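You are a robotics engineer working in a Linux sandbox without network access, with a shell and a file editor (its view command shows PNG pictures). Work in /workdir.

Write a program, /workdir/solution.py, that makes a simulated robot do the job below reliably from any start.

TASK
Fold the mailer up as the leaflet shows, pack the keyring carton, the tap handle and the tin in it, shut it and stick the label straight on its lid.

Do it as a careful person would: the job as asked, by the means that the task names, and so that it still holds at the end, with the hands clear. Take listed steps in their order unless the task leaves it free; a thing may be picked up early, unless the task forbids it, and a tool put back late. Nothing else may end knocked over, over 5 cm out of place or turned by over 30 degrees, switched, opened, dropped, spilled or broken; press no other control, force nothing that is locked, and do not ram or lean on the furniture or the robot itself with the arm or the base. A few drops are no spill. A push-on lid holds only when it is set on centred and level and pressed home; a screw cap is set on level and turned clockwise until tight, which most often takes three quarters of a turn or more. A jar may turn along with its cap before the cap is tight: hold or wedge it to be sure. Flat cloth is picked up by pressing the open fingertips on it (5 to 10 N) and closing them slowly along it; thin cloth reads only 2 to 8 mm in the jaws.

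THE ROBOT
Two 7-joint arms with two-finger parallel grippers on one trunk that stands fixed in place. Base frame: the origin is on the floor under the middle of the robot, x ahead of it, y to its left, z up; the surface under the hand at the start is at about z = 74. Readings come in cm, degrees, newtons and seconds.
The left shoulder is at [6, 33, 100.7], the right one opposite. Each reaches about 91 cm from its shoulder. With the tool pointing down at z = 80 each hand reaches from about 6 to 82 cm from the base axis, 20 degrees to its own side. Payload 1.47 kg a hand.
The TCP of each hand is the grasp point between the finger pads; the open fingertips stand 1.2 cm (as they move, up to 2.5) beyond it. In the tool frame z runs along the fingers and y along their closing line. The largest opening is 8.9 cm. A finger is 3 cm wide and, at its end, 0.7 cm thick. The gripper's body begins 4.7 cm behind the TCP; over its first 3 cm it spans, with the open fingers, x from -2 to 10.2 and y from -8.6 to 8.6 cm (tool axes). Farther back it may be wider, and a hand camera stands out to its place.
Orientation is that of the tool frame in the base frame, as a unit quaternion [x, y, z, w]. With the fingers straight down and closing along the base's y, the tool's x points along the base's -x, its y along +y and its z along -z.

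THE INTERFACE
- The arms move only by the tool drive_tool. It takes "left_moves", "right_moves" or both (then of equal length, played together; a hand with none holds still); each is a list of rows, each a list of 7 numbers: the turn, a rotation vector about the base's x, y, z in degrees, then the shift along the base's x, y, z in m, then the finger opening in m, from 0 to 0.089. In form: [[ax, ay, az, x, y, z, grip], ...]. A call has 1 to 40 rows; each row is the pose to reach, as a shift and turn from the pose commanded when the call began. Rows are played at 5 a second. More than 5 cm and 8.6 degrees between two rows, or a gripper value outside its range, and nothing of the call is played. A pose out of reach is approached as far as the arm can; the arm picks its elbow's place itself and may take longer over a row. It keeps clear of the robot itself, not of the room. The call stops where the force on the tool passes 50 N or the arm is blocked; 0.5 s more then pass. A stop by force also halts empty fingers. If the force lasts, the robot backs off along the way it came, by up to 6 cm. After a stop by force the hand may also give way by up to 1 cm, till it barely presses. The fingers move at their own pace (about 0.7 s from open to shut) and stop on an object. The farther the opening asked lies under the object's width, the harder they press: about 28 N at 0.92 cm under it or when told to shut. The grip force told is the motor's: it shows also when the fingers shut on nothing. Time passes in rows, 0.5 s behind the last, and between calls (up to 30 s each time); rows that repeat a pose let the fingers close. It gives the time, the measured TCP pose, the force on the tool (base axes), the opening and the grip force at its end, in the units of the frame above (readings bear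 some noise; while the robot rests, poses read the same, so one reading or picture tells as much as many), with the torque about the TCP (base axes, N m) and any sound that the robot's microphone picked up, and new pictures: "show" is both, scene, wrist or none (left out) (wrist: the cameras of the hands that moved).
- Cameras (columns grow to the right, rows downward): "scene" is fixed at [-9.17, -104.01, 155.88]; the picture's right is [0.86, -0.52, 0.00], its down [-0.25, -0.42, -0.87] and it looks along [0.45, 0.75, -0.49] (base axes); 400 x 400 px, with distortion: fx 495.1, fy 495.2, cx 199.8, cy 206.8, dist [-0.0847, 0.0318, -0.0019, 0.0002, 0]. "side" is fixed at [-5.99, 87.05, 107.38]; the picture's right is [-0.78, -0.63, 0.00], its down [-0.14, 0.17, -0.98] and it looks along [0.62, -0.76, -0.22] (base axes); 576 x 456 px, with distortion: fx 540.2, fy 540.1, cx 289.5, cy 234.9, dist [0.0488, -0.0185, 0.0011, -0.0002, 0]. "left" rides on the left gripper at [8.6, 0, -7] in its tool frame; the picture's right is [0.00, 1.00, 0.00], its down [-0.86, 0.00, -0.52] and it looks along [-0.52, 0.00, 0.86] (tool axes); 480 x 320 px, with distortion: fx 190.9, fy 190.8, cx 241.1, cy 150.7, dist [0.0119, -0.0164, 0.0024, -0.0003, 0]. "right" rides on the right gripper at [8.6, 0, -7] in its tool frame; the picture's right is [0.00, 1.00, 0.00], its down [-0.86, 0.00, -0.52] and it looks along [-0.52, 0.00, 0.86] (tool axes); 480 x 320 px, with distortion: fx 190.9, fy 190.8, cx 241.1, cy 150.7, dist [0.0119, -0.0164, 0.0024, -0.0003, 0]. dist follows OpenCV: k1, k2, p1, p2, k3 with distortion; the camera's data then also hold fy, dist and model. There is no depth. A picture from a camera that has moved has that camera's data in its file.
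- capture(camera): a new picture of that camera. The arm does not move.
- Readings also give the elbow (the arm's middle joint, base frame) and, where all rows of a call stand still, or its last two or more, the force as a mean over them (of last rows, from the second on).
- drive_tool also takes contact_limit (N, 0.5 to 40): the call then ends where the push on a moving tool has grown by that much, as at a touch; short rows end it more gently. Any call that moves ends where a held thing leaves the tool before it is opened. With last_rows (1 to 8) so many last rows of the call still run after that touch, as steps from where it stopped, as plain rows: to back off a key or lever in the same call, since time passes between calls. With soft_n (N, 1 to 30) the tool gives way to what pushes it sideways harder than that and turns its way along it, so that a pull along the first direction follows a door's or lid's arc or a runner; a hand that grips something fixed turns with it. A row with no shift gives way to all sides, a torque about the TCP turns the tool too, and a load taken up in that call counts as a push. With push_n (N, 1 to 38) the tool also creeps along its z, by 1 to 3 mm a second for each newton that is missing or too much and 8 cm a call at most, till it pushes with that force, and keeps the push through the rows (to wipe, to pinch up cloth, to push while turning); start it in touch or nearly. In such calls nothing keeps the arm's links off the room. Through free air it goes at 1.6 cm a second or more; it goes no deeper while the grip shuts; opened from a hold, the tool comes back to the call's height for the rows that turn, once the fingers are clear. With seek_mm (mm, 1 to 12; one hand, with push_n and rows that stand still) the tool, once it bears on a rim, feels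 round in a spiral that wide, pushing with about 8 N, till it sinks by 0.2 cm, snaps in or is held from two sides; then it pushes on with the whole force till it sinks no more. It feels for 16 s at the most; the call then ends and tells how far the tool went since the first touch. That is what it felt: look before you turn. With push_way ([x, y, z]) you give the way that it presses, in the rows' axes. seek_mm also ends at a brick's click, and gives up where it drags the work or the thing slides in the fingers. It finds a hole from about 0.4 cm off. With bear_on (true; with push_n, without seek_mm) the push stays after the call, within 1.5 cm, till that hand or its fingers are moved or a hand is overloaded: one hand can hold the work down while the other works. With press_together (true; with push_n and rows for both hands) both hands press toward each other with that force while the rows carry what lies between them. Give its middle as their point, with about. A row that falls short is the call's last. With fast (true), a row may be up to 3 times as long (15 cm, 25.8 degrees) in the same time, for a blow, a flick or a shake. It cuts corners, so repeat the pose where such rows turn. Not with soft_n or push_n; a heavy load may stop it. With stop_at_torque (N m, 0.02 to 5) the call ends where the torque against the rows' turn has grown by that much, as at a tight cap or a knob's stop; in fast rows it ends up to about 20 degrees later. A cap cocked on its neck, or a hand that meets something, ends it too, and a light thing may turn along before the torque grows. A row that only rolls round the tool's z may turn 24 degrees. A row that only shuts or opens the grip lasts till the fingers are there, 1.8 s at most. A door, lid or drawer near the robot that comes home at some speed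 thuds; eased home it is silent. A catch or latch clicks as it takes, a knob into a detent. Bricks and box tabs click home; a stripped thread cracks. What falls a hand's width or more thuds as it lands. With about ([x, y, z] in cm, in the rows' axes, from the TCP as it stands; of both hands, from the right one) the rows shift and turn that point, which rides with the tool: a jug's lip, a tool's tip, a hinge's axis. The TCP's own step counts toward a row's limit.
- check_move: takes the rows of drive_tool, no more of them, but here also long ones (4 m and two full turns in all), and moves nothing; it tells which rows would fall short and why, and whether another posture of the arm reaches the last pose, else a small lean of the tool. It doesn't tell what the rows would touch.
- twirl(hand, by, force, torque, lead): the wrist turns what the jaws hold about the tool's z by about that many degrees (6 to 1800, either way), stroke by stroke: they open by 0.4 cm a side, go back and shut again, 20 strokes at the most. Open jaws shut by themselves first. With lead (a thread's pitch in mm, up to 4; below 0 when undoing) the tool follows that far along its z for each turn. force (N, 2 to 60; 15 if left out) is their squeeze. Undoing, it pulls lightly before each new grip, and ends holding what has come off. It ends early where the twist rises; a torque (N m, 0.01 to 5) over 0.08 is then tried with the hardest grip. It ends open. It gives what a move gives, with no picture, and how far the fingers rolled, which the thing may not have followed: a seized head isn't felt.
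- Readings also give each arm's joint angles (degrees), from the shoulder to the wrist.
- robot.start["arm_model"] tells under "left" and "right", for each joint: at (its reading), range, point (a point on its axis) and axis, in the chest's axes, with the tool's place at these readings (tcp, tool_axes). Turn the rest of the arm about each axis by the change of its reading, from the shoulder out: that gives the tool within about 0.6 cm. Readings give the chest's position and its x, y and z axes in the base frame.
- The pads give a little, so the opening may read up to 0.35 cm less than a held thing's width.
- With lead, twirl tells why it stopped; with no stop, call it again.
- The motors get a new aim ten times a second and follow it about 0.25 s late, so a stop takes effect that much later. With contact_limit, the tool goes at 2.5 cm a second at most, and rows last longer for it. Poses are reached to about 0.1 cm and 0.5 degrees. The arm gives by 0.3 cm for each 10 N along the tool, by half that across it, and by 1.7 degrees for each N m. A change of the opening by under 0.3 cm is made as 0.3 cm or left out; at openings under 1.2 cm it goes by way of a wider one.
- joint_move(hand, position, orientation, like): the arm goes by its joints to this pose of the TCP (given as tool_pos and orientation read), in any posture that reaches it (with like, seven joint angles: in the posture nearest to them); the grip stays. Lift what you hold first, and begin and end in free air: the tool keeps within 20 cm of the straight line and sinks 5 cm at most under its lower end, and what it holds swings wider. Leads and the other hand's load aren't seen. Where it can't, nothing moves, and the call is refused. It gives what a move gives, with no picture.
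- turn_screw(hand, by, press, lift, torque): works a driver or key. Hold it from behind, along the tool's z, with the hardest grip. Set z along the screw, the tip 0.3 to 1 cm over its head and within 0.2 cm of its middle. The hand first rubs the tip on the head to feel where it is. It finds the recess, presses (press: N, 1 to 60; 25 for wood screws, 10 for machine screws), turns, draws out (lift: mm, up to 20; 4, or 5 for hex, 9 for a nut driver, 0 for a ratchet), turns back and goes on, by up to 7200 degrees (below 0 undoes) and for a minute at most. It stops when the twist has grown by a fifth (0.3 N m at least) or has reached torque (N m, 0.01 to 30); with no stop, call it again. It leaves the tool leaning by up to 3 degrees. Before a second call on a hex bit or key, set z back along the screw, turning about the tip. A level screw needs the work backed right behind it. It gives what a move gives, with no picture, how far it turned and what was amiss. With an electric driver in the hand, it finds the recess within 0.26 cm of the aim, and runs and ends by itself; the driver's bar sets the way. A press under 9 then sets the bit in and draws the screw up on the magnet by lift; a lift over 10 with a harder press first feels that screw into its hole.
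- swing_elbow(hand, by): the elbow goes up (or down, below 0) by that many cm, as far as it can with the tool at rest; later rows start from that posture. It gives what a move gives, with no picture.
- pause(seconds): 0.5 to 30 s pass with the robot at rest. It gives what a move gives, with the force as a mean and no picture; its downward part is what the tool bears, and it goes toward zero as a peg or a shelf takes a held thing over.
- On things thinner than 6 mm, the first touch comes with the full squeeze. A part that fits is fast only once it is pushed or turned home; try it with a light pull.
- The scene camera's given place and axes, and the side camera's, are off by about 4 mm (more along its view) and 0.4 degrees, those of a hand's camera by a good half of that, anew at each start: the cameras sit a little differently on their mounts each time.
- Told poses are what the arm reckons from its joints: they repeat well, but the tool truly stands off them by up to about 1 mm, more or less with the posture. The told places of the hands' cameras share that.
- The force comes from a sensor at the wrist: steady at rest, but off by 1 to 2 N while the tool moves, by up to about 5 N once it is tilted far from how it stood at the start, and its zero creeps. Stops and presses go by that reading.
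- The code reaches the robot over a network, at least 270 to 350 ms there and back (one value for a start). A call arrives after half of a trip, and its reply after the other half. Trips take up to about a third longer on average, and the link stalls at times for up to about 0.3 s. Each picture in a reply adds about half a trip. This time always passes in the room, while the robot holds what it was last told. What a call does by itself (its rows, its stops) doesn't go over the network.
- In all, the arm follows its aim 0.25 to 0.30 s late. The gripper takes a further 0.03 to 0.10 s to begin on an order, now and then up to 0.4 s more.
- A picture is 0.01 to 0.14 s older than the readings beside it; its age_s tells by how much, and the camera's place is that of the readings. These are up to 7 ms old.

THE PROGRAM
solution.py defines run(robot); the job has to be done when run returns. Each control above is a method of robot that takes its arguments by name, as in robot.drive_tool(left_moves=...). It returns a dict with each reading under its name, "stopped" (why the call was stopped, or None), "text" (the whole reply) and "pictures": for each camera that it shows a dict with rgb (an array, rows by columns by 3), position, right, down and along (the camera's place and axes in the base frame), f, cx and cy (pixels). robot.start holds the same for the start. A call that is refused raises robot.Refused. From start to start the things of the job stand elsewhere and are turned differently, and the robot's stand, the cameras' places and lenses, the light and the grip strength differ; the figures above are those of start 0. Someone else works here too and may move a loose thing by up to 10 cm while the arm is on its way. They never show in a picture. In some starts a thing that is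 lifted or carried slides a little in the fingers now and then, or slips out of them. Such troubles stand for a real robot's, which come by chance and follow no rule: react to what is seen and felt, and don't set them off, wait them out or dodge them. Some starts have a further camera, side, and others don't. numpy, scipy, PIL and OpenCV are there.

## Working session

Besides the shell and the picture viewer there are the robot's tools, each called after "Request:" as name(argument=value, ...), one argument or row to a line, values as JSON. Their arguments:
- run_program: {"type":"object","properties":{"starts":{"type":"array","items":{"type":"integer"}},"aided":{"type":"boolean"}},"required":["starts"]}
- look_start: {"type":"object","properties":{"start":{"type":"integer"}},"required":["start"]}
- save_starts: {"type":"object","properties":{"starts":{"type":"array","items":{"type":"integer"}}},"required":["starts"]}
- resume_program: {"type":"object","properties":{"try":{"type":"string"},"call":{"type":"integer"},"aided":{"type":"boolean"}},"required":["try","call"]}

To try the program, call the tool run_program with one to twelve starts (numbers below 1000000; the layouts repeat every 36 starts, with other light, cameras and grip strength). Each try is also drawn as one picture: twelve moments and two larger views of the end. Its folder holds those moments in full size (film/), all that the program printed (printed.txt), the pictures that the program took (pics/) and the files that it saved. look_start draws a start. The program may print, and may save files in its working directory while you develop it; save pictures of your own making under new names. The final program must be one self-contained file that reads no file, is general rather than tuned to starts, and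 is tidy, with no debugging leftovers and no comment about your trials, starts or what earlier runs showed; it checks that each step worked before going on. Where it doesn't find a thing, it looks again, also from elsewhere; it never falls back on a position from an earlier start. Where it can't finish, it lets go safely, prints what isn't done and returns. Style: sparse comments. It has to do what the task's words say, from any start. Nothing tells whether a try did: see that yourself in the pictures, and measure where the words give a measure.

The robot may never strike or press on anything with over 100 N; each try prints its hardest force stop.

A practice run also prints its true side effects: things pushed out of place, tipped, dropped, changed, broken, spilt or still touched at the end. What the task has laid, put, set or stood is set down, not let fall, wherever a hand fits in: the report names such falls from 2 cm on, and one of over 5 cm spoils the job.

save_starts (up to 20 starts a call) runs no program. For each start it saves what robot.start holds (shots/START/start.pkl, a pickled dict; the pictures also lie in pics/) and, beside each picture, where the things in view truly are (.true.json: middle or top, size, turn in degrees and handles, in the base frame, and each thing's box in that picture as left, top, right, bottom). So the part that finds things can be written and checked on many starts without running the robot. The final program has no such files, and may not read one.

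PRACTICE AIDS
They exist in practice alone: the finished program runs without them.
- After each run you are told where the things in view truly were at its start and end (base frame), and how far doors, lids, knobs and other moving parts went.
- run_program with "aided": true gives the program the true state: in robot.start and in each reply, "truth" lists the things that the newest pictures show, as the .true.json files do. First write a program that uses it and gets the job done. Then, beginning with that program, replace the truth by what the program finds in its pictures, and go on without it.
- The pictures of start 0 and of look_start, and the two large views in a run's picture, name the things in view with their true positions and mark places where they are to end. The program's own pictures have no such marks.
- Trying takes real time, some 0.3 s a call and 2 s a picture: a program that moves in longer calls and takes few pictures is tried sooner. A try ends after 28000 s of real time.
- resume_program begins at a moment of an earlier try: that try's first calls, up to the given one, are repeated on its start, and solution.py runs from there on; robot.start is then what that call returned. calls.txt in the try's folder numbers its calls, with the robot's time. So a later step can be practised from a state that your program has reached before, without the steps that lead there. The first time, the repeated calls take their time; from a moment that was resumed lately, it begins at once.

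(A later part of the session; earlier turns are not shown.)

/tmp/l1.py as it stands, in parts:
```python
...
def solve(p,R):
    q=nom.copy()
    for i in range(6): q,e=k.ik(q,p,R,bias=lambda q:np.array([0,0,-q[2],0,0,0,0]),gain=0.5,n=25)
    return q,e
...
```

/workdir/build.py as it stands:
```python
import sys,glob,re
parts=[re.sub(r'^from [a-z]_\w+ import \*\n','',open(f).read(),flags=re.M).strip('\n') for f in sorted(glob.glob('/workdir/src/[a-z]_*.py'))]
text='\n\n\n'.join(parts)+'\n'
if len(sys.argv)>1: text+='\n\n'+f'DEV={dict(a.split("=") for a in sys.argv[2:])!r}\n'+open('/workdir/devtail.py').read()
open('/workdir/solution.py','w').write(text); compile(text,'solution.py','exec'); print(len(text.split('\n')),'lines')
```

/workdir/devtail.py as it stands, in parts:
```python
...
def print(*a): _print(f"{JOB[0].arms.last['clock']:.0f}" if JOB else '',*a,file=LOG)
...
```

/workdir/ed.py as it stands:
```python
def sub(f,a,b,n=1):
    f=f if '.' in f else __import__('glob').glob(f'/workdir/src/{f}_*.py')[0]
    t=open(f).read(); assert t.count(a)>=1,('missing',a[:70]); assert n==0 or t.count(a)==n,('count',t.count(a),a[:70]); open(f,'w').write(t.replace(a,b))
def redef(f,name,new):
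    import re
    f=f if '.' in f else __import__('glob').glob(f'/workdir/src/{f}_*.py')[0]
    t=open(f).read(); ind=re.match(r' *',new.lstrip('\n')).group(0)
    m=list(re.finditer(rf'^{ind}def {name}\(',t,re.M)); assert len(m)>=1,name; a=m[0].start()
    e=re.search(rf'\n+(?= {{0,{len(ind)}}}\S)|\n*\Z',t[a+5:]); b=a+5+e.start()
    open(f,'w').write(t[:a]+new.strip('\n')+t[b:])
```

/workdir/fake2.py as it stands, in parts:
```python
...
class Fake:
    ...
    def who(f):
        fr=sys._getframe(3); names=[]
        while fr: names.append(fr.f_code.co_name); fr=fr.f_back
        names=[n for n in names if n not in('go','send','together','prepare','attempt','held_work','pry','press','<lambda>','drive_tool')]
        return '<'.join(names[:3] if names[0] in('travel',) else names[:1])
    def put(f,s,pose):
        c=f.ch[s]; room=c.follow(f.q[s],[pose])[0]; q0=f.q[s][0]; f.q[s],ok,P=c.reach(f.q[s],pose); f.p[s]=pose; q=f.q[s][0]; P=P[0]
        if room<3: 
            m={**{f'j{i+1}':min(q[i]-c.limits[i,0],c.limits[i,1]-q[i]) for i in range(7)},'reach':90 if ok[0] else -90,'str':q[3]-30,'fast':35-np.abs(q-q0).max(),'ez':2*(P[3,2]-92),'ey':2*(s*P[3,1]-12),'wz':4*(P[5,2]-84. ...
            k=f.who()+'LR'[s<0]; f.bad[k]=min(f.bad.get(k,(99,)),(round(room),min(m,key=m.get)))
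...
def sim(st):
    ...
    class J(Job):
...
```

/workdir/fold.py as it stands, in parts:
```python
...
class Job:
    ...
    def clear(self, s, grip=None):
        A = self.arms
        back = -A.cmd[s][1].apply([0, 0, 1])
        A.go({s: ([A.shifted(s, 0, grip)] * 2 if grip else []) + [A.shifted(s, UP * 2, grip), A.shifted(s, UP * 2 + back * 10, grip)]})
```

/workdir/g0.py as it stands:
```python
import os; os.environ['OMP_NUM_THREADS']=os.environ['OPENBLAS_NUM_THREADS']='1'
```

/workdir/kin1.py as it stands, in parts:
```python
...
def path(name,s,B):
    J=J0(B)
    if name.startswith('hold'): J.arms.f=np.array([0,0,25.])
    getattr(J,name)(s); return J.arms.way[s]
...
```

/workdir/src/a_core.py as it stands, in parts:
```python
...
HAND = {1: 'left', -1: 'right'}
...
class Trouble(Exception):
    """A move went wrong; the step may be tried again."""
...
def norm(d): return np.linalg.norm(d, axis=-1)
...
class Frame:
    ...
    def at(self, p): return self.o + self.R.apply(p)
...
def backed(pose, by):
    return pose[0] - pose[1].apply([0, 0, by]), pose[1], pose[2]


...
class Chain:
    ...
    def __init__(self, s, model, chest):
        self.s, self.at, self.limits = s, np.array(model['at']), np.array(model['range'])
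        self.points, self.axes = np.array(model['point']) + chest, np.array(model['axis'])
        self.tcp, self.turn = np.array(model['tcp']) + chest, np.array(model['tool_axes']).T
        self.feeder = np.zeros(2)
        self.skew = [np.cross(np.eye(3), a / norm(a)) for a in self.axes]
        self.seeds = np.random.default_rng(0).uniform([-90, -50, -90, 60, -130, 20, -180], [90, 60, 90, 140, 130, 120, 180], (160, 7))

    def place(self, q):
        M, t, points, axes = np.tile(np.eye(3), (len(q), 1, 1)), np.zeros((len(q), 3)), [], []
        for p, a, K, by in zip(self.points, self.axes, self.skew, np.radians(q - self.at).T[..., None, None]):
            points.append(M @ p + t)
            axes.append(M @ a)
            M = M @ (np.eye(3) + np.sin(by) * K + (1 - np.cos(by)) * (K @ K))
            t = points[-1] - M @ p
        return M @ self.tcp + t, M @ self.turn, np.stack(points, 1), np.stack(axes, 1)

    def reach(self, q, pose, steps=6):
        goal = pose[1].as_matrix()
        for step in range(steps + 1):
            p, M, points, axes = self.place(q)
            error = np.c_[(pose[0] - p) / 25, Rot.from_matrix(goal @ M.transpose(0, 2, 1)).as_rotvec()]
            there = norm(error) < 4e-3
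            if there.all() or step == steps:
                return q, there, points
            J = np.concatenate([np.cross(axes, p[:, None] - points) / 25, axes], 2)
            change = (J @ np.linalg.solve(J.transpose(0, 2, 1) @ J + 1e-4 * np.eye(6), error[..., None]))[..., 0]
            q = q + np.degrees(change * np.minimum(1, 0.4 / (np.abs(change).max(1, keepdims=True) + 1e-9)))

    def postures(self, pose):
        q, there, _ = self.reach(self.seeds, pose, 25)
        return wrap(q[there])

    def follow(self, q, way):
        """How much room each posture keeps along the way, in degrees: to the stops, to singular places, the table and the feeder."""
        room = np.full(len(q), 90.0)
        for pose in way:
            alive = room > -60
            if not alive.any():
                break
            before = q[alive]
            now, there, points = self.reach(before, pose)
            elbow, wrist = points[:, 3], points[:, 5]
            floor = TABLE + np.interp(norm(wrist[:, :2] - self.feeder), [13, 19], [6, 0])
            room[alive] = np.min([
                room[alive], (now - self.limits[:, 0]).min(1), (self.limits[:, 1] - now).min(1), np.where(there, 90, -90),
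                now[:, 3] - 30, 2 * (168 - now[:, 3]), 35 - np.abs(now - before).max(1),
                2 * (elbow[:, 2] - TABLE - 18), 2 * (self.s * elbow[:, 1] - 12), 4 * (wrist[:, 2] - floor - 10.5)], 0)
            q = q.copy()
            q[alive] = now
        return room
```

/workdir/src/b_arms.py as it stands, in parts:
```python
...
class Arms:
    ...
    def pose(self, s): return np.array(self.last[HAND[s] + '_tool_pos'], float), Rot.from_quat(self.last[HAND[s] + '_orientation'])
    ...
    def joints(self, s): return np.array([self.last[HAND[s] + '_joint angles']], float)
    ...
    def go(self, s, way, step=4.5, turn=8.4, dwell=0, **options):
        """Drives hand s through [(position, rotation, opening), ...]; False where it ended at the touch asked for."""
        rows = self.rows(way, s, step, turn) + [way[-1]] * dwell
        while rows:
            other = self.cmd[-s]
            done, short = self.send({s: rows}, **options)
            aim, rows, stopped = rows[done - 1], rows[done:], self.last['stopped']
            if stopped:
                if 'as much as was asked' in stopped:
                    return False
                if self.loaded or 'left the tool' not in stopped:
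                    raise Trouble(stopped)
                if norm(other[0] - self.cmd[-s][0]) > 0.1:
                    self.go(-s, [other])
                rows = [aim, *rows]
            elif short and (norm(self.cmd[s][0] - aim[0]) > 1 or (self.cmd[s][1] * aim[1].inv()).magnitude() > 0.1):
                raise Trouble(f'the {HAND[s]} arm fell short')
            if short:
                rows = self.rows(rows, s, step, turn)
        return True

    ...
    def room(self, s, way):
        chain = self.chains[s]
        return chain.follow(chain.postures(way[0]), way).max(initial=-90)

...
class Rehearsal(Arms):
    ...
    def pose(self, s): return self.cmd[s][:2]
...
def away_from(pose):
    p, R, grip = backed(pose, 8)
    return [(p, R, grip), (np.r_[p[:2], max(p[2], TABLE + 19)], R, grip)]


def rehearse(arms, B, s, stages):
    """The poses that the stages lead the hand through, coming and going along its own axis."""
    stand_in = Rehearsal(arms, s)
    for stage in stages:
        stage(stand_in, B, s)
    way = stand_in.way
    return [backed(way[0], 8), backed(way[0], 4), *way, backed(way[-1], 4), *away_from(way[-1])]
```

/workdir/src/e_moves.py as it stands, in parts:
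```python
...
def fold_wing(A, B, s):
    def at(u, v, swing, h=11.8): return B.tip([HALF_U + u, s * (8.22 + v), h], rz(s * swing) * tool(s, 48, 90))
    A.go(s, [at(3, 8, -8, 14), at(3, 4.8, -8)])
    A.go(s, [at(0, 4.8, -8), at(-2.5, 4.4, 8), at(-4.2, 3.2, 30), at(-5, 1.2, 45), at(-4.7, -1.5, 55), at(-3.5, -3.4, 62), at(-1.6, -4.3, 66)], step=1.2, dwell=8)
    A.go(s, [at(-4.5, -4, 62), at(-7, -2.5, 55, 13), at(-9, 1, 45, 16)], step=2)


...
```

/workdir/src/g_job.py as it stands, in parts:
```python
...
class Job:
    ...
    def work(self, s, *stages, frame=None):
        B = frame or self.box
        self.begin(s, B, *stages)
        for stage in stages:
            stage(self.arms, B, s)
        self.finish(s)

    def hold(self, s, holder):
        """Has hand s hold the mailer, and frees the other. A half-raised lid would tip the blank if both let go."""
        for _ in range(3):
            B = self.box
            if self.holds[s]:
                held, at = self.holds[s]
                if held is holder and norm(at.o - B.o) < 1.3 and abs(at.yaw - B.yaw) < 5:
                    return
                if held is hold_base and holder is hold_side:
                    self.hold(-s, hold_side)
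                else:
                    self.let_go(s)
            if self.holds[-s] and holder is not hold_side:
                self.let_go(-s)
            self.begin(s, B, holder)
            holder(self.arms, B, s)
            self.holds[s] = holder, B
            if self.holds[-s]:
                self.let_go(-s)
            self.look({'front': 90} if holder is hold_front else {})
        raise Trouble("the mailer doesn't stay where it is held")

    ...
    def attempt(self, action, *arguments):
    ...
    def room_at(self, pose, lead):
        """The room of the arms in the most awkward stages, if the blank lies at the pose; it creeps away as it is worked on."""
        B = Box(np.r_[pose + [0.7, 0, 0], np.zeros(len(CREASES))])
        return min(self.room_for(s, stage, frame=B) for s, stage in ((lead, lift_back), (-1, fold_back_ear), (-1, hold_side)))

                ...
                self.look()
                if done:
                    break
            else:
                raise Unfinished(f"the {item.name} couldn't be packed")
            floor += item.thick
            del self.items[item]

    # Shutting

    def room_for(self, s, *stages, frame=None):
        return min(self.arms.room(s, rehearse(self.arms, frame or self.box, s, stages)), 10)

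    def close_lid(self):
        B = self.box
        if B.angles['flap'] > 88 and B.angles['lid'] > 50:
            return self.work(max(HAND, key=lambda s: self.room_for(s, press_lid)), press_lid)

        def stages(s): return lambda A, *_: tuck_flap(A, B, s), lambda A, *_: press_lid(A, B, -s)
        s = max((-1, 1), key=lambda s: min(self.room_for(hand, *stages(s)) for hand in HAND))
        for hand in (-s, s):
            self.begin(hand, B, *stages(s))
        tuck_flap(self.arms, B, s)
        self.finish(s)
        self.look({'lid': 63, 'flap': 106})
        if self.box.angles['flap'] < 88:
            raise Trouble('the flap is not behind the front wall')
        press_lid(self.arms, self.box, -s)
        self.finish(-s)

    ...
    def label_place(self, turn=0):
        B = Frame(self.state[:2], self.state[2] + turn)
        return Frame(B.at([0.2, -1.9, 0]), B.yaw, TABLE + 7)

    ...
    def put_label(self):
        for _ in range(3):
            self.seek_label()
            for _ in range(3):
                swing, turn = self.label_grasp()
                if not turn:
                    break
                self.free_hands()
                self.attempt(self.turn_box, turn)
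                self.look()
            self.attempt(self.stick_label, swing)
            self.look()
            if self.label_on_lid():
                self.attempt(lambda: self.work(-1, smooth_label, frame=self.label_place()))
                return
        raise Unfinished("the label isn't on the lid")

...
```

Request:
run_program(
  starts=[12],
  aided=true,
)

```text
start 12: the program ran to its end; ended at 109 s after 48 calls; force stops 0; side effects: none; picture: runs/067_start12/film.png
truly, at the start (base frame, cm): mailer middle [49.4, -3.7, 74.1], turned -103.0 degrees; keyring carton middle [63.5, 31.7, 74.8], turned 89.0 degrees; mailer inside top [49.8, -3.8, 74.3], turned -103.0 degrees; tap handle middle [31.6, 21.3, 74.9], turned -103.0 degrees; tin middle [49.2, 30.5, 74.9], turned -37.0 degrees; label middle [44.8, -36.4, 81.6], turned -104.0 degrees; mailer right outer wall middle [46.4, -16.1, 74.1], turned to -0.0 degrees (shut 90.0, open 0.0); mailer right front ear middle [38.6, -12.7, 74.1], turned to -0.0 degrees (shut 90.0, open 0.0); mailer front wall middle [41.1, -1.7, 74.1], turned to 0.0 degrees (shut 90.0, open 0.0); mailer right wall top middle [45.6, -19.7, 74.1], turned to -0.0 degrees (shut 90.0, open 0.0); mailer right back ear middle [54.9, -16.6, 74.1], turned to 0.0 degrees (shut 90.0, open 0.0); mailer left inner wall middle [54.0, 15.9, 74.1], turned to -0.0 degrees (shut 90.0, open 0.0); mailer back wall middle [57.7, -5.6, 74.1], turned to -0.0 degrees (shut 90.0, open 0.0); mailer right inner wall middle [44.7, -23.2, 74.1], turned to -0.0 degrees (shut 90.0, open 0.0); mailer left wall top middle [53.2, 12.4, 74.1], turned to -0.0 degrees (shut 90.0, open 0.0); mailer left front ear middle [43.8, 9.2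, 74.1], turned to -0.0 degrees (shut 90.0, open 0.0)
truly, at the end (base frame, cm): mailer middle [49.4, -3.7, 74.1], turned -103.0 degrees; keyring carton middle [63.5, 31.7, 74.8], turned 89.0 degrees; mailer inside top [49.8, -3.8, 74.3], turned -103.0 degrees; tap handle middle [31.6, 21.3, 74.9], turned -103.0 degrees; tin middle [49.2, 30.5, 74.9], turned -37.0 degrees; label middle [44.8, -36.4, 81.6], turned -104.0 degrees; mailer right wall top middle [45.6, -19.7, 74.1], turned to -0.0 degrees (shut 90.0, open 0.0); mailer right outer wall middle [46.4, -16.1, 74.1], turned to -0.0 degrees (shut 90.0, open 0.0); mailer right inner wall middle [44.7, -23.2, 74.1], turned to -0.0 degrees (shut 90.0, open 0.0); mailer right front ear middle [38.6, -12.7, 74.1], turned to -0.0 degrees (shut 90.0, open 0.0); mailer right back ear middle [54.9, -16.6, 74.1], turned to 0.0 degrees (shut 90.0, open 0.0); mailer front wall middle [41.1, -1.7, 74.1], turned to 0.0 degrees (shut 90.0, open 0.0); label feeder middle [50.7, -37.8, 77.7], turned -104.0 degrees; mailer back wall middle [57.7, -5.6, 74.1], turned to -0.0 degrees (shut 90.0, open 0.0); mailer right lid wing middle [63.3, -18.0, 74.1], turned to 0.0 degrees (shut 90.0, open 0.0); mailer lid middle [65.9, -7.6, 74.1], turned to -0.0 degrees (shut 90.0, open 0.0)
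truly, parts that move: mailer right outer wall turns from 90 (shut) to 0 (open) degrees: -0 at the start, -0 to -0 on the way, -0 at the end; mailer right front ear turns from 90 (shut) to 0 (open) degrees: -0 at the start, -0 to -0 on the way, -0 at the end; mailer front wall turns from 90 (shut) to 0 (open) degrees: 0 at the start, 0 to 0 on the way, 0 at the end; mailer right wall top turns from 90 (shut) to 0 (open) degrees: -0 at the start, -0 to -0 on the way, -0 at the end; mailer right back ear turns from 90 (shut) to 0 (open) degrees: 0 at the start, 0 to 0 on the way, 0 at the end; mailer left inner wall turns from 90 (shut) to 0 (open) degrees: -0 at the start, -0 to -0 on the way, -0 at the end; mailer back wall turns from 90 (shut) to 0 (open) degrees: -0 at the start, -0 to -0 on the way, -0 at the end; mailer right inner wall turns from 90 (shut) to 0 (open) degrees: -0 at the start, -0 to -0 on the way, -0 at the end
109    pred [ 73. -86. -85. 159. -28.  24. 146.] got [ 73. -83. -84. 160. -20.  22. 140.]
```

```bash
cd /workdir && cat runs/067_start12/log.txt | cut -c1-170
```

```text
3   joint_move right off26
7   swing right -9 
9 like [-80.  90. 145. 135. -49. 100. -95.] 105 got [-79.  91. 145. 135. -49. 101. -95.] [14.6, -61.3, 104.42]
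11    pred [-76.  88. 122. 139. -66.  84. -71.] got [-76.  87. 122. 138. -65.  83. -71.]
12   joint_move right off24
18   swing right -8 
19 like [ 143.  -86.  -30.  124.  118. -113.  114.] 107 got [122. -70. -39. 120. 129. -94.  97.] [22.59, -53.49, 114.5]
21    pred [127. -67. -62. 119. 119. -76. 117.] got [124. -59. -65. 118. 125. -70. 111.]
22   joint_move right off17
29   swing right -6 
31 like [ -88.   85.  143.  136.  -44.   93. -101.] 108 got [ -88.   85.  143.  136.  -44.   93. -100.] [10.2, -61.7, 107.61]
32    pred [-83.  76. 120. 140. -58.  72. -77.] got [-83.  76. 120. 140. -58.  73. -77.]
34   joint_move right off44
38   swing right -14 
40 like [ 116. -100.  -30.  134.  -56.  113.  -86.] 100 got [ 116. -100.  -29.  134.  -56.  114.  -86.] [21.28, -58.5, 100.09]
42    pred [ 117. -105.  -51.  137.  -76.  102.  -66.] got [112. -99. -54. 138. -72.  95. -68.]
43   joint_move right off31
49   swing right -14 
51 like [-98.  98. 133. 142. -35.  78. -27.] 100 got [-99.  97. 132. 142. -34.  78. -28.] [5.09, -62.79, 100.69]
52    pred [-93.  86. 110. 144. -47.  56.  -9.] got [-93.  86. 110. 144. -47.  56.  -8.]
54   joint_move right off28
59   swing right -12 
60 like [ 79. -94. -48. 143. -32.  76. -30.] 102 got [ 78. -94. -48. 143. -32.  76. -30.] [3.71, -62.61, 102.0]
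62    pred [ 85. -81. -70. 145. -42.  53. -12.] got [ 86. -81. -70. 144. -42.  53. -12.]
63   joint_move right off26
68   swing right -11 
70 like [-104.   92.  132.  143.  -30.   74.  -32.] 103 got [-104.   92.  132.  143.  -30.   74.  -32.] [2.8, -62.49, 103.1]
72    pred [-96.  78. 110. 145. -39.  50. -15.] got [-96.  78. 110. 145. -38.  50. -15.]
73   joint_move right off37
75   swing right -17 
77 like [-92. 104. 135. 142. -41.  84. -21.] 97 got [-92. 104. 135. 142. -41.  84. -21.] [8.9, -62.4, 97.01]
78    pred [-88.  99. 112. 143. -57.  66.  -1.] got [-90.  93. 111. 143. -53.  62.  -4.]
80   joint_move right 
86 like [ 82. -86. -55. 134. 161. -47. -40.] 106 got [ 82. -86. -54. 134. 161. -47. -40.] [6.09, -62.29, 105.8]
88    pred [ 95. -81. -77. 130. 158. -32. -31.] got [ 95. -85. -75. 131. 151. -33. -24.]
89   joint_move right off11
90   swing right -3 
92 like [ 92. -98. -45. 136. 142. -54. -19.] 100 got [ 92. -99. -45. 136. 141. -55. -18.] [10.91, -62.41, 99.81]
94    pred [ 98. -95. -68. 134. 133. -39.  -5.] got [ 98. -95. -69. 134. 133. -39.  -6.]
96   joint_move right off34
99   swing right -11 
100 like [ 51. -95. -61. 162.  -9.  48. 125.] 101 got [ 51. -95. -61. 162.  -9.  48. 125.] [-8.81, -58.79, 100.6]
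102    pred [ 72. -78. -81. 161.  -8.  21. 131.] got [ 72. -78. -81. 160.  -7.  22. 131.]
103   joint_move right off50
105   swing right -17 
107 like [  57. -105.  -64.  161.  -25.   51.  138.] 95 got [  56. -104.  -64.  161.  -23.   50.  136.] [-6.2, -59.7, 95.82]
109    pred [ 73. -86. -85. 159. -28.  24. 146.] got [ 73. -83. -84. 160. -20.  22. 140.]
```

```bash
cd /workdir; python3 build.py dev look=0 items=0 pics=1; (python3 fake2.py 0 1 2 4 5 8 9 10 11 12 14 > /tmp/f1.txt 2>&1 & python3 fake2.py 15 16 17 18 19 23 26 27 28 30 32 > /tmp/f2.txt 2>&1; wait); cat /tmp/f1.txt /tmp/f2.txt | cut -c1-250
```

```text
1966 lines
0 T915 jm20 cpu19 [42,8,-10]1r10 S (30, 20) (30, 0) {'fold_back_earR': (-2, 'j6'), 'finishR': (-3, 'j4'), 'change_postureR': (1, 'j4')}
1 T849 jm17 cpu15 [42,4,0]1r10 S (0, 0) {'fold_wingL': (-37, 'j5'), 'finishL': (-10, 'j7'), 'change_postureL': (-10, 'j7')}
2 T877 jm31 cpu23 [41,16,-15]1r9 S (0, 0) {'change_postureL': (3, 'j6'), 'hold_sideR': (2, 'ez'), 'fold_back_earR': (-3, 'j6'), 'change_postureR': (-1, 'j6'), 'fold_wingL': (-2, 'j4')}
4 T828 jm19 cpu14 [42,6,10]1r10 S (15, 0) {'fold_back_earL': (-6, 'j4'), 'lift_sideL': (-6, 'j4'), 'fold_wingL': (2, 'j5'), 'finishL': (0, 'fast')}
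5 T832 jm24 cpu19 [41,4,-10]1r10 S (0, 0) {'fold_back_earR': (1, 'j1'), 'fold_wingL': (2, 'j4')}
8 T866 jm23 cpu17 [42,4,0]-1r10 S (15, 0) {'fold_wingL': (-32, 'j5'), 'finishL': (-8, 'j7'), 'change_postureL': (-7, 'j7'), 'let_goR': (1, 'fast')}
9 T991 jm21 cpu22 [50,12,5]1r10 S S S S (30, 0) {'change_postureL': (-9, 'j6')}
10 T885 jm22 cpu20 [42,16,-10]1r8 S (15, 0) {'stowL': (-40, 'j7'), 'let_goL': (-41, 'j7'), 'change_postureL': (-41, 'j7'), 'fold_wingL': (-3, 'j4')}
11 T832 jm12 cpu19 [43,15,-5]1r6 S (0, 0) {'finishL': (-3, 'j7'), 'change_postureL': (-2, 'j7')}
12 T854 jm17 cpu25 [42,8,-5]1r6 S (0, 0) {'fold_wingL': (-2, 'j4')}
14 T927 jm16 cpu24 [45,-4,0]-1r10 S S S (15, 0) {'fold_wingR': (-26, 'j5'), 'finishR': (-13, 'j7'), 'change_postureR': (-12, 'j7')}
15 T901 jm23 cpu23 [43,14,-10]1r4 S (15, 0) {'fold_wingL': (1, 'ez'), 'finishL': (3, 'ez')}
16 T890 jm21 cpu19 [41,16,5]1r10 S (0, 0) {'fold_back_earL': (-2, 'j7'), 'finishL': (-3, 'j7'), 'change_postureL': (-90, 'reach'), 'travel<ready<beginL': (-1, 'j6'), 'lift_sideL': (0, 'j4'), 'stowL': (-2, 'j4'), 'fold_wingL': (-7, 'j4')}
17 T1020 jm22 cpu23 [45,24,0]1r10 S S S (30, 0) {'fold_wingL': (2, 'j4'), 'travel<ready<beginR': (-79, 'j6'), 'beginR': (-90, 'reach'), 'smooth_labelR': (-93, 'j3'), 'finishR': (-91, 'j3'), 'change_postureR': (-90, 'reach')}
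18 T849 jm23 cpu16 [42,10,-20]1r8 S (0, 0) {}
19 T917 jm21 cpu18 [49,10,5]1r10 S (45, 20) (45, 0) {}
23 T878 jm17 cpu18 [44,3,-5]1r10 S (30, 20) (30, 0) {'let_goR': (-5, 'fast')}
26 T863 jm20 cpu20 [45,24,0]1r10 S (30, 0) {'fold_wingL': (0, 'j4'), 'beginR': (-7, 'str'), 'smooth_labelR': (1, 'ey')}
27 T888 jm19 cpu19 [45,15,0]1r10 S (30, 0) {'stowL': (-1, 'ey'), 'let_goL': (1, 'j7'), 'change_postureL': (0, 'j7')}
28 T883 jm20 cpu18 [49,10,5]1r10 S (30, 0) {'let_goL': (2, 'j5'), 'change_postureL': (2, 'j5')}
30 T816 jm14 cpu14 [45,2,0]1r10 S (15, 0) {}
32 T810 jm18 cpu17 [42,8,0]1r10 S (0, 0) {'fold_back_earL': (3, 'j4'), 'beginL': (0, 'j5'), 'fold_wingL': (0, 'j5')}
```

```bash
cd /workdir && python3 - <<'E'
from ed import *
sub('a',"self.feeder = np.zeros(2)","self.feeder, self.shunned = np.zeros(2), []")
sub('a',"""4 * (wrist[:, 2] - floor - 10.5)], 0)""","""4 * (wrist[:, 2] - floor - 10.5),
                *(np.abs(now - bad).max(1) - 10 for bad in self.shunned[-6:])], 0)""")
sub('a','''"""How much room each posture keeps along the way, in degrees: to the stops, to singular places, the table and the feeder."""''',
'''"""How much room each posture keeps along the way, about in degrees.

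        That is to the stops, singular places, the trunk, the table, the feeder and postures in which the arm got stuck before.
        """''')
sub('b',"""                if self.loaded or 'left the tool' not in stopped:
""","""                if 'blocked' in stopped:
                    self.chains[s].shunned.append(self.joints(s))
                if self.loaded or 'left the tool' not in stopped:
""")
sub('b',"""                raise Trouble(f'the {HAND[s]} arm fell short')""","""                self.chains[s].shunned.append(self.joints(s))
                raise Trouble(f'the {HAND[s]} arm fell short')""")
sub('g',"""                self.attempt(lambda: self.work(-1, smooth_label, frame=self.label_place()))
""","""                self.attempt(self.handy_work, smooth_label, self.label_place())
""")
sub('g',"return self.work(max(HAND, key=lambda s: self.room_for(s, press_lid)), press_lid)","return self.handy_work(press_lid, B)")
sub('g',"""    def hold(self, s, holder):""","""    def room_for(self, s, *stages, frame=None):
        return min(self.arms.room(s, rehearse(self.arms, frame or self.box, s, stages)), 10)

    def handy_work(self, stage, frame):
        self.work(max((-1, 1), key=lambda s: self.room_for(s, stage, frame=frame)), stage, frame=frame)

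    def hold(self, s, holder):""")
sub('g',"""    # Shutting

    def room_for(self, s, *stages, frame=None):
        return min(self.arms.room(s, rehearse(self.arms, frame or self.box, s, stages)), 10)
""","""    # Shutting
""")
E
cat > /tmp/a.py <<'E'
import sys; sys.path.insert(0,'/workdir')
from fake2 import *
np.set_printoptions(precision=0,suppress=True,linewidth=170)
P=Arms.prepare
def prep(self,s,way,park):
    P(self,s,way,park); r=self.chains[s].follow(self.joints(s),way)[0]
    if r<3:
        fr=sys._getframe(1); names=[]
        while fr: names.append((fr.f_code.co_name,fr.f_locals.get('stages') or fr.f_locals.get('item'))); fr=fr.f_back
        print([ (n,getattr(x,'name',None) or x and [getattr(k,'__name__','') for k in x]) for n,x in names[1:4] if x],s,'room %.0f'%r,'best from first %.0f'%self.room(s,way),'best stage only %.0f'%self.room(s,way[8:] or way),self.joints(s)[0])
Arms.prepare=prep
for st in map(int,sys.argv[1:]): sim(st)
E
(python3 /tmp/a.py 10 1 16 > /tmp/f1.txt 2>&1 & python3 /tmp/a.py 14 17 4 > /tmp/f2.txt 2>&1; wait); cat /tmp/f1.txt /tmp/f2.txt | cut -c1-250
```

```text
[('ready', ['lift_front']), ('begin', ['lift_front']), ('work', ['lift_front'])] 1 room 1 best from first 1 best stage only 1 [  92.  -89.  -49.  133.  -59.  118. -133.]
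[('ready', ['fold_wing']), ('begin', ['fold_wing']), ('work', ['fold_wing'])] 1 room -3 best from first -2 best stage only 0 [ 80. -97. -67. 119. -34. 105. -72.]
10 T885 jm22 cpu24 [42,16,-10]1r8 S (15, 0) {'stowL': (-40, 'j7'), 'let_goL': (-41, 'j7'), 'change_postureL': (-41, 'j7'), 'fold_wingL': (-3, 'j4')}
[('ready', ['fold_wing']), ('begin', ['fold_wing']), ('work', ['fold_wing'])] 1 room -1 best from first 0 best stage only -2 [  43.  -41.  -53.  147.   17.   70. -105.]
1 T849 jm17 cpu22 [42,4,0]1r10 S (0, 0) {'fold_wingL': (-37, 'j5'), 'finishL': (-10, 'j7'), 'change_postureL': (-10, 'j7')}
[('ready', ['lift_front']), ('begin', ['lift_front']), ('work', ['lift_front'])] 1 room 1 best from first 1 best stage only 1 [ 105. -100.  -42.  136.  -59.  131. -103.]
[('ready', ['fold_back_ear']), ('begin', ['fold_back_ear']), ('work', ['fold_back_ear'])] 1 room -3 best from first 1 best stage only 0 [  13.  -18.  -49.  136.   30.   89. -132.]
[('ready', ['lift_side', 'roll_side', 'close_side', 'seat_side']), ('begin', ['lift_side', 'roll_side', 'close_side', 'seat_side']), ('work', ['lift_side', 'roll_side', 'close_side', 'seat_side'])] 1 room -0 best from first 1 best stage only -6 [  71
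Traceback (most recent call last):
  File "/tmp/a.py", line 12, in <module>
    for st in map(int,sys.argv[1:]): sim(st)
                                     ~~~^^^^
  File "/workdir/fake2.py", line 62, in sim
    out=[]; g_job.Job=J; g_job.print=lambda *a: None if a[0].startswith('The mailer is') else out.append(a); run(R); g_job.Job=Job
                                                                                                             ~~~^^^
  File "/workdir/src/g_job.py", line 494, in run
    step()
    ~~~~^^
  File "/workdir/src/g_job.py", line 380, in pack
    done = self.attempt(self.carry_in, item, floor)
  File "/workdir/src/g_job.py", line 111, in attempt
    action(*arguments)
    ~~~~~~^^^^^^^^^^^^
  File "/workdir/src/g_job.py", line 353, in carry_in
    self.begin(1, B, *stages(F))
    ~~~~~~~~~~^^^^^^^^^^^^^^^^^^
  File "/workdir/src/g_job.py", line 44, in begin
    self.arms.go(s, [self.ready(s, B, *stages)])
                     ~~~~~~~~~~^^^^^^^^^^^^^^^
  File "/workdir/src/g_job.py", line 40, in ready
    self.travel(s, [first, *between(first, way[0]), *way])
    ~~~~~~~~~~~^^^^^^^^^^^^^^^^^^^^^^^^^^^^^^^^^^^^^^^^^^^
  File "/workdir/src/g_job.py", line 34, in travel
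    self.arms.prepare(s, way, np.array([np.clip(x, 35, 50), s * max(s * y, 24), TABLE + 36]))
    ~~~~~~~~~~~~~~~~~^^^^^^^^^^^^^^^^^^^^^^^^^^^^^^^^^^^^^^^^^^^^^^^^^^^^^^^^^^^^^^^^^^^^^^^^
  File "/tmp/a.py", line 10, in prep
    print([ (n,getattr(x,'name',None) or x and [getattr(k,'__name__','') for k in x]) for n,x in names[1:4] if x],s,'room %.0f'%r,'best from first %.0f'%self.room(s,way),'best stage only %.0f'%self.room(s,way[8:] or way),self.joints(s)[0])
                                                                                  ^
TypeError: 'function' object is not iterable
14 T927 jm16 cpu28 [45,-4,0]-1r10 S S S (15, 0) {'fold_wingR': (-26, 'j5'), 'finishR': (-13, 'j7'), 'change_postureR': (-12, 'j7')}
[('ready', ['fold_wing']), ('begin', ['fold_wing']), ('work', ['fold_wing'])] 1 room 2 best from first 2 best stage only 2 [ 71. -93. -69. 114. -33. 106. -76.]
17 T1011 jm20 cpu30 [45,24,0]1r10 S S S (30, 0) {'fold_wingL': (2, 'j4')}
[('ready', ['fold_back_ear']), ('begin', ['fold_back_ear']), ('work', ['fold_back_ear'])] 1 room -6 best from first -6 best stage only -6 [ 51. -66. -65. 154.  -3.  60. -82.]
[('ready', ['lift_side', 'roll_side', 'close_side', 'seat_side']), ('begin', ['lift_side', 'roll_side', 'close_side', 'seat_side']), ('work', ['lift_side', 'roll_side', 'close_side', 'seat_side'])] 1 room -7 best from first 5 best stage only -3 [ 70.
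[('ready', ['fold_wing']), ('begin', ['fold_wing']), ('work', ['fold_wing'])] 1 room 0 best from first 1 best stage only 1 [ -27.  -29.    5.  149.   47.   84. -126.]
4 T828 jm19 cpu23 [42,6,10]1r10 S (15, 0) {'fold_back_earL': (-6, 'j4'), 'lift_sideL': (-6, 'j4'), 'fold_wingL': (2, 'j5'), 'finishL': (0, 'fast')}
```

```bash
cd /workdir && cat > /tmp/a.py <<'E'
import sys; sys.path.insert(0,'/workdir')
from fake2 import *
np.set_printoptions(precision=0,suppress=True,linewidth=170)
put=Fake.put; S={}
def sig(c,q):
    p,M,points,axes=c.place(q); J=np.concatenate([np.cross(axes, p[:, None] - points) / 25, axes], 2)
    return np.sqrt(np.linalg.eigvalsh(J.transpose(0,2,1)@J)[:,0])
def put2(f,s,pose):
    put(f,s,pose); k=f.who()+'LR'[s<0]; v=sig(f.ch[s],f.q[s])[0]
    if v<S.get(k,(9,))[0]: S[k]=(round(v,2),f.q[s][0][[1,3,5]].round().astype(int).tolist())
Fake.put=put2
for st in map(int,sys.argv[1:]): S.clear(); sim(st); print(sorted(S.items(),key=lambda x:x[1])[:7], np.median([v[0] for v in S.values()]))
E
(python3 /tmp/a.py 10 1 > /tmp/f1.txt 2>&1 & python3 /tmp/a.py 14 8 > /tmp/f2.txt 2>&1; wait); cat /tmp/f1.txt /tmp/f2.txt | sed 's/np.float64//g' | cut -c1-420
```

```text
10 T885 jm22 cpu25 [42,16,-10]1r8 S (15, 0) {'stowL': (-40, 'j7'), 'let_goL': (-41, 'j7'), 'change_postureL': (-41, 'j7'), 'fold_wingL': (-3, 'j4')}
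[('hold_frontL', ((0.04), [4, 148, 64])), ('stowL', ((0.05), [-3, 154, 19])), ('lay_labelR', ((0.07), [-4, 129, -1])), ('travel<seek<make_roomL', ((0.09), [-3, 103, 80])), ('slideR', ((0.09), [2, 151, 4])), ('travel<go_home<finishR', ((0.09), [36, 156, 4])), ('lift_sideR', ((0.12), [-8, 146, 32]))] 0.26
1 T849 jm17 cpu22 [42,4,0]1r10 S (0, 0) {'fold_wingL': (-37, 'j5'), 'finishL': (-10, 'j7'), 'change_postureL': (-10, 'j7')}
[('slideL', ((0.08), [2, 157, 3])), ('lay_labelR', ((0.1), [5, 129, 62])), ('fold_wingL', ((0.12), [-34, 154, -3])), ('stowL', ((0.13), [-5, 139, 34])), ('hold_wallL', ((0.13), [-3, 156, 12])), ('fold_wingR', ((0.14), [-38, 154, -4])), ('seat_sideL', ((0.14), [-11, 139, 44]))] 0.24
14 T927 jm16 cpu25 [45,-4,0]-1r10 S S S (15, 0) {'fold_wingR': (-26, 'j5'), 'finishR': (-13, 'j7'), 'change_postureR': (-12, 'j7')}
[('beginR', ((0.06), [-5, 125, 79])), ('slideR', ((0.09), [8, 151, 0])), ('fold_wingR', ((0.1), [-27, 154, 5])), ('finishR', ((0.11), [-2, 153, 7])), ('travel<go_home<finishL', ((0.13), [6, 125, 34])), ('slideL', ((0.14), [34, 116, 0])), ('travel<go_home<surveyR', ((0.15), [-8, 102, 85]))] 0.29
8 T866 jm23 cpu27 [42,4,0]-1r10 S (15, 0) {'fold_wingL': (-32, 'j5'), 'finishL': (-8, 'j7'), 'change_postureL': (-7, 'j7'), 'let_goR': (1, 'fast')}
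[('slideL', ((0.0), [4, 159, -9])), ('peel_labelR', ((0.05), [-82, 130, -4])), ('fold_wingL', ((0.05), [-37, 156, -4])), ('finishR', ((0.13), [-55, 156, -5])), ('travel<go_home<finishR', ((0.13), [10, 122, 49])), ('hold_wallL', ((0.14), [-2, 156, 12])), ('lift_sideL', ((0.15), [-22, 162, 14]))] 0.255
```

```bash
cd /workdir && python3 - <<'E'
from ed import *
sub('a',"return M @ self.tcp + t, M @ self.turn, np.stack(points, 1), np.stack(axes, 1)","""p, points, axes = M @ self.tcp + t, np.stack(points, 1), np.stack(axes, 1)
        return p, M @ self.turn, points, np.concatenate([np.cross(axes, p[:, None] - points) / 25, axes], 2)""")
sub('a',"    def place(self, q):\n",'    def place(self, q):\n        """The tool\'s position and axes, the joints\' points and the Jacobian."""\n')
redef('a','reach','''
    def reach(self, q, pose, steps=6):
        goal = pose[1].as_matrix()
        for step in range(steps + 1):
            p, M, points, J = self.place(q)
            error = np.c_[(pose[0] - p) / 25, Rot.from_matrix(goal @ M.transpose(0, 2, 1)).as_rotvec()]
            there, square = norm(error) < 4e-3, J.transpose(0, 2, 1) @ J + 1e-4 * np.eye(6)
            if there.all() or step == steps:
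                return q, there, points, square
            change = (J @ np.linalg.solve(square, error[..., None]))[..., 0]
            q = q + np.degrees(change * np.minimum(1, 0.4 / (np.abs(change).max(1, keepdims=True) + 1e-9)))
''')
sub('a',"q, there, _ = self.reach(self.seeds, pose, 25)","q, there, *_ = self.reach(self.seeds, pose, 25)")
sub('a',"now, there, points = self.reach(before, pose)","now, there, points, square = self.reach(before, pose)")
sub('a',"35 - np.abs(now - before).max(1),\n","35 - np.abs(now - before).max(1),\n                110 * np.sqrt(np.linalg.eigvalsh(square)[:, 0]) - 3,\n")
sub('b',"p, R, grip = backed(pose, 8)","p, R, grip = backed(pose, 6)")
sub('b',"backed(way[-1], 4), *away_from","backed(way[-1], 3), *away_from")
sub('e',"at(-9, 1, 45, 16)]","at(-8, 0, 38, 16)]")
sub('g',"""        return min(self.room_for(s, stage, frame=B) for s, stage in ((lead, lift_back), (-1, fold_back_ear), (-1, hold_side)))""",
"""        stages = (lead, lift_back), (lead, lift_front), (-1, hold_side), (-1, fold_back_ear), (1, fold_back_ear), (1, fold_wing)
        return min(self.room_for(s, stage, frame=B) for s, stage in stages)""")
sub('fake2.py',"f.q[s],ok,P=c.reach","f.q[s],ok,P,SQ=c.reach")
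sub('fake2.py',"'str':q[3]-30,","'str':q[3]-30,'bent':2*(168-q[3]),'sing':110*np.sqrt(np.linalg.eigvalsh(SQ)[0,0])-3,")
sub('fake2.py',"if room<3: ","if room<0: ")
E
python3 build.py dev look=0 items=0 pics=1; (python3 fake2.py 0 1 2 4 5 8 9 10 11 > /tmp/f1.txt 2>&1 & python3 fake2.py 12 14 15 16 17 18 19 26 > /tmp/f2.txt 2>&1; wait); cat /tmp/f1.txt /tmp/f2.txt | cut -c1-250
```

```text
1979 lines
0 T932 jm20 cpu28 [42,8,-10]1r9 S (30, 20) (30, 0) {}
1 T840 jm18 cpu25 [42,2,-5]-1r9 S (0, 0) {}
2 T878 jm30 cpu33 [42,14,-15]1r5 S (0, 0) {'fold_back_earR': (-3, 'j6')}
4 T908 jm20 cpu28 [42,6,-10]-1r9 S (30, 20) (30, 0) {}
5 T827 jm18 cpu23 [41,6,-5]1r6 S (0, 0) {'fold_wingL': (-15, 'j7')}
8 T893 jm24 cpu33 [42,4,-10]-1r9 S (15, 0) {}
9 T1001 jm14 cpu28 [50,12,5]1r10 S S S S (30, 0) {'change_postureL': (-9, 'j6')}
10 T877 jm24 cpu31 [44,18,-10]1r8 S (30, 0) {}
11 T855 jm12 cpu29 [45,15,-10]1r6 S (0, 0) {}
12 T834 jm14 cpu30 [45,4,-10]-1r6 S (0, 0) {}
14 T940 jm15 cpu26 [45,-4,0]-1r10 S S S (15, 0) {'fold_wingR': (-26, 'j5'), 'finishR': (-5, 'j7'), 'change_postureR': (-5, 'j7')}
15 T881 jm17 cpu38 [43,12,-10]1r4 S (0, 0) {}
16 T877 jm12 cpu26 [47,16,0]1r10 S (0, 0) {}
17 T949 jm19 cpu28 [45,21,-5]1r8 S S S (30, 0) {}
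18 T855 jm22 cpu32 [42,12,-15]1r8 S (0, 0) {'fold_back_earR': (-4, 'ey')}
19 T889 jm12 cpu25 [49,10,5]1r10 S (45, 20) (45, 0) {}
26 T863 jm16 cpu25 [45,14,-5]1r10 S (15, 0) {}
```

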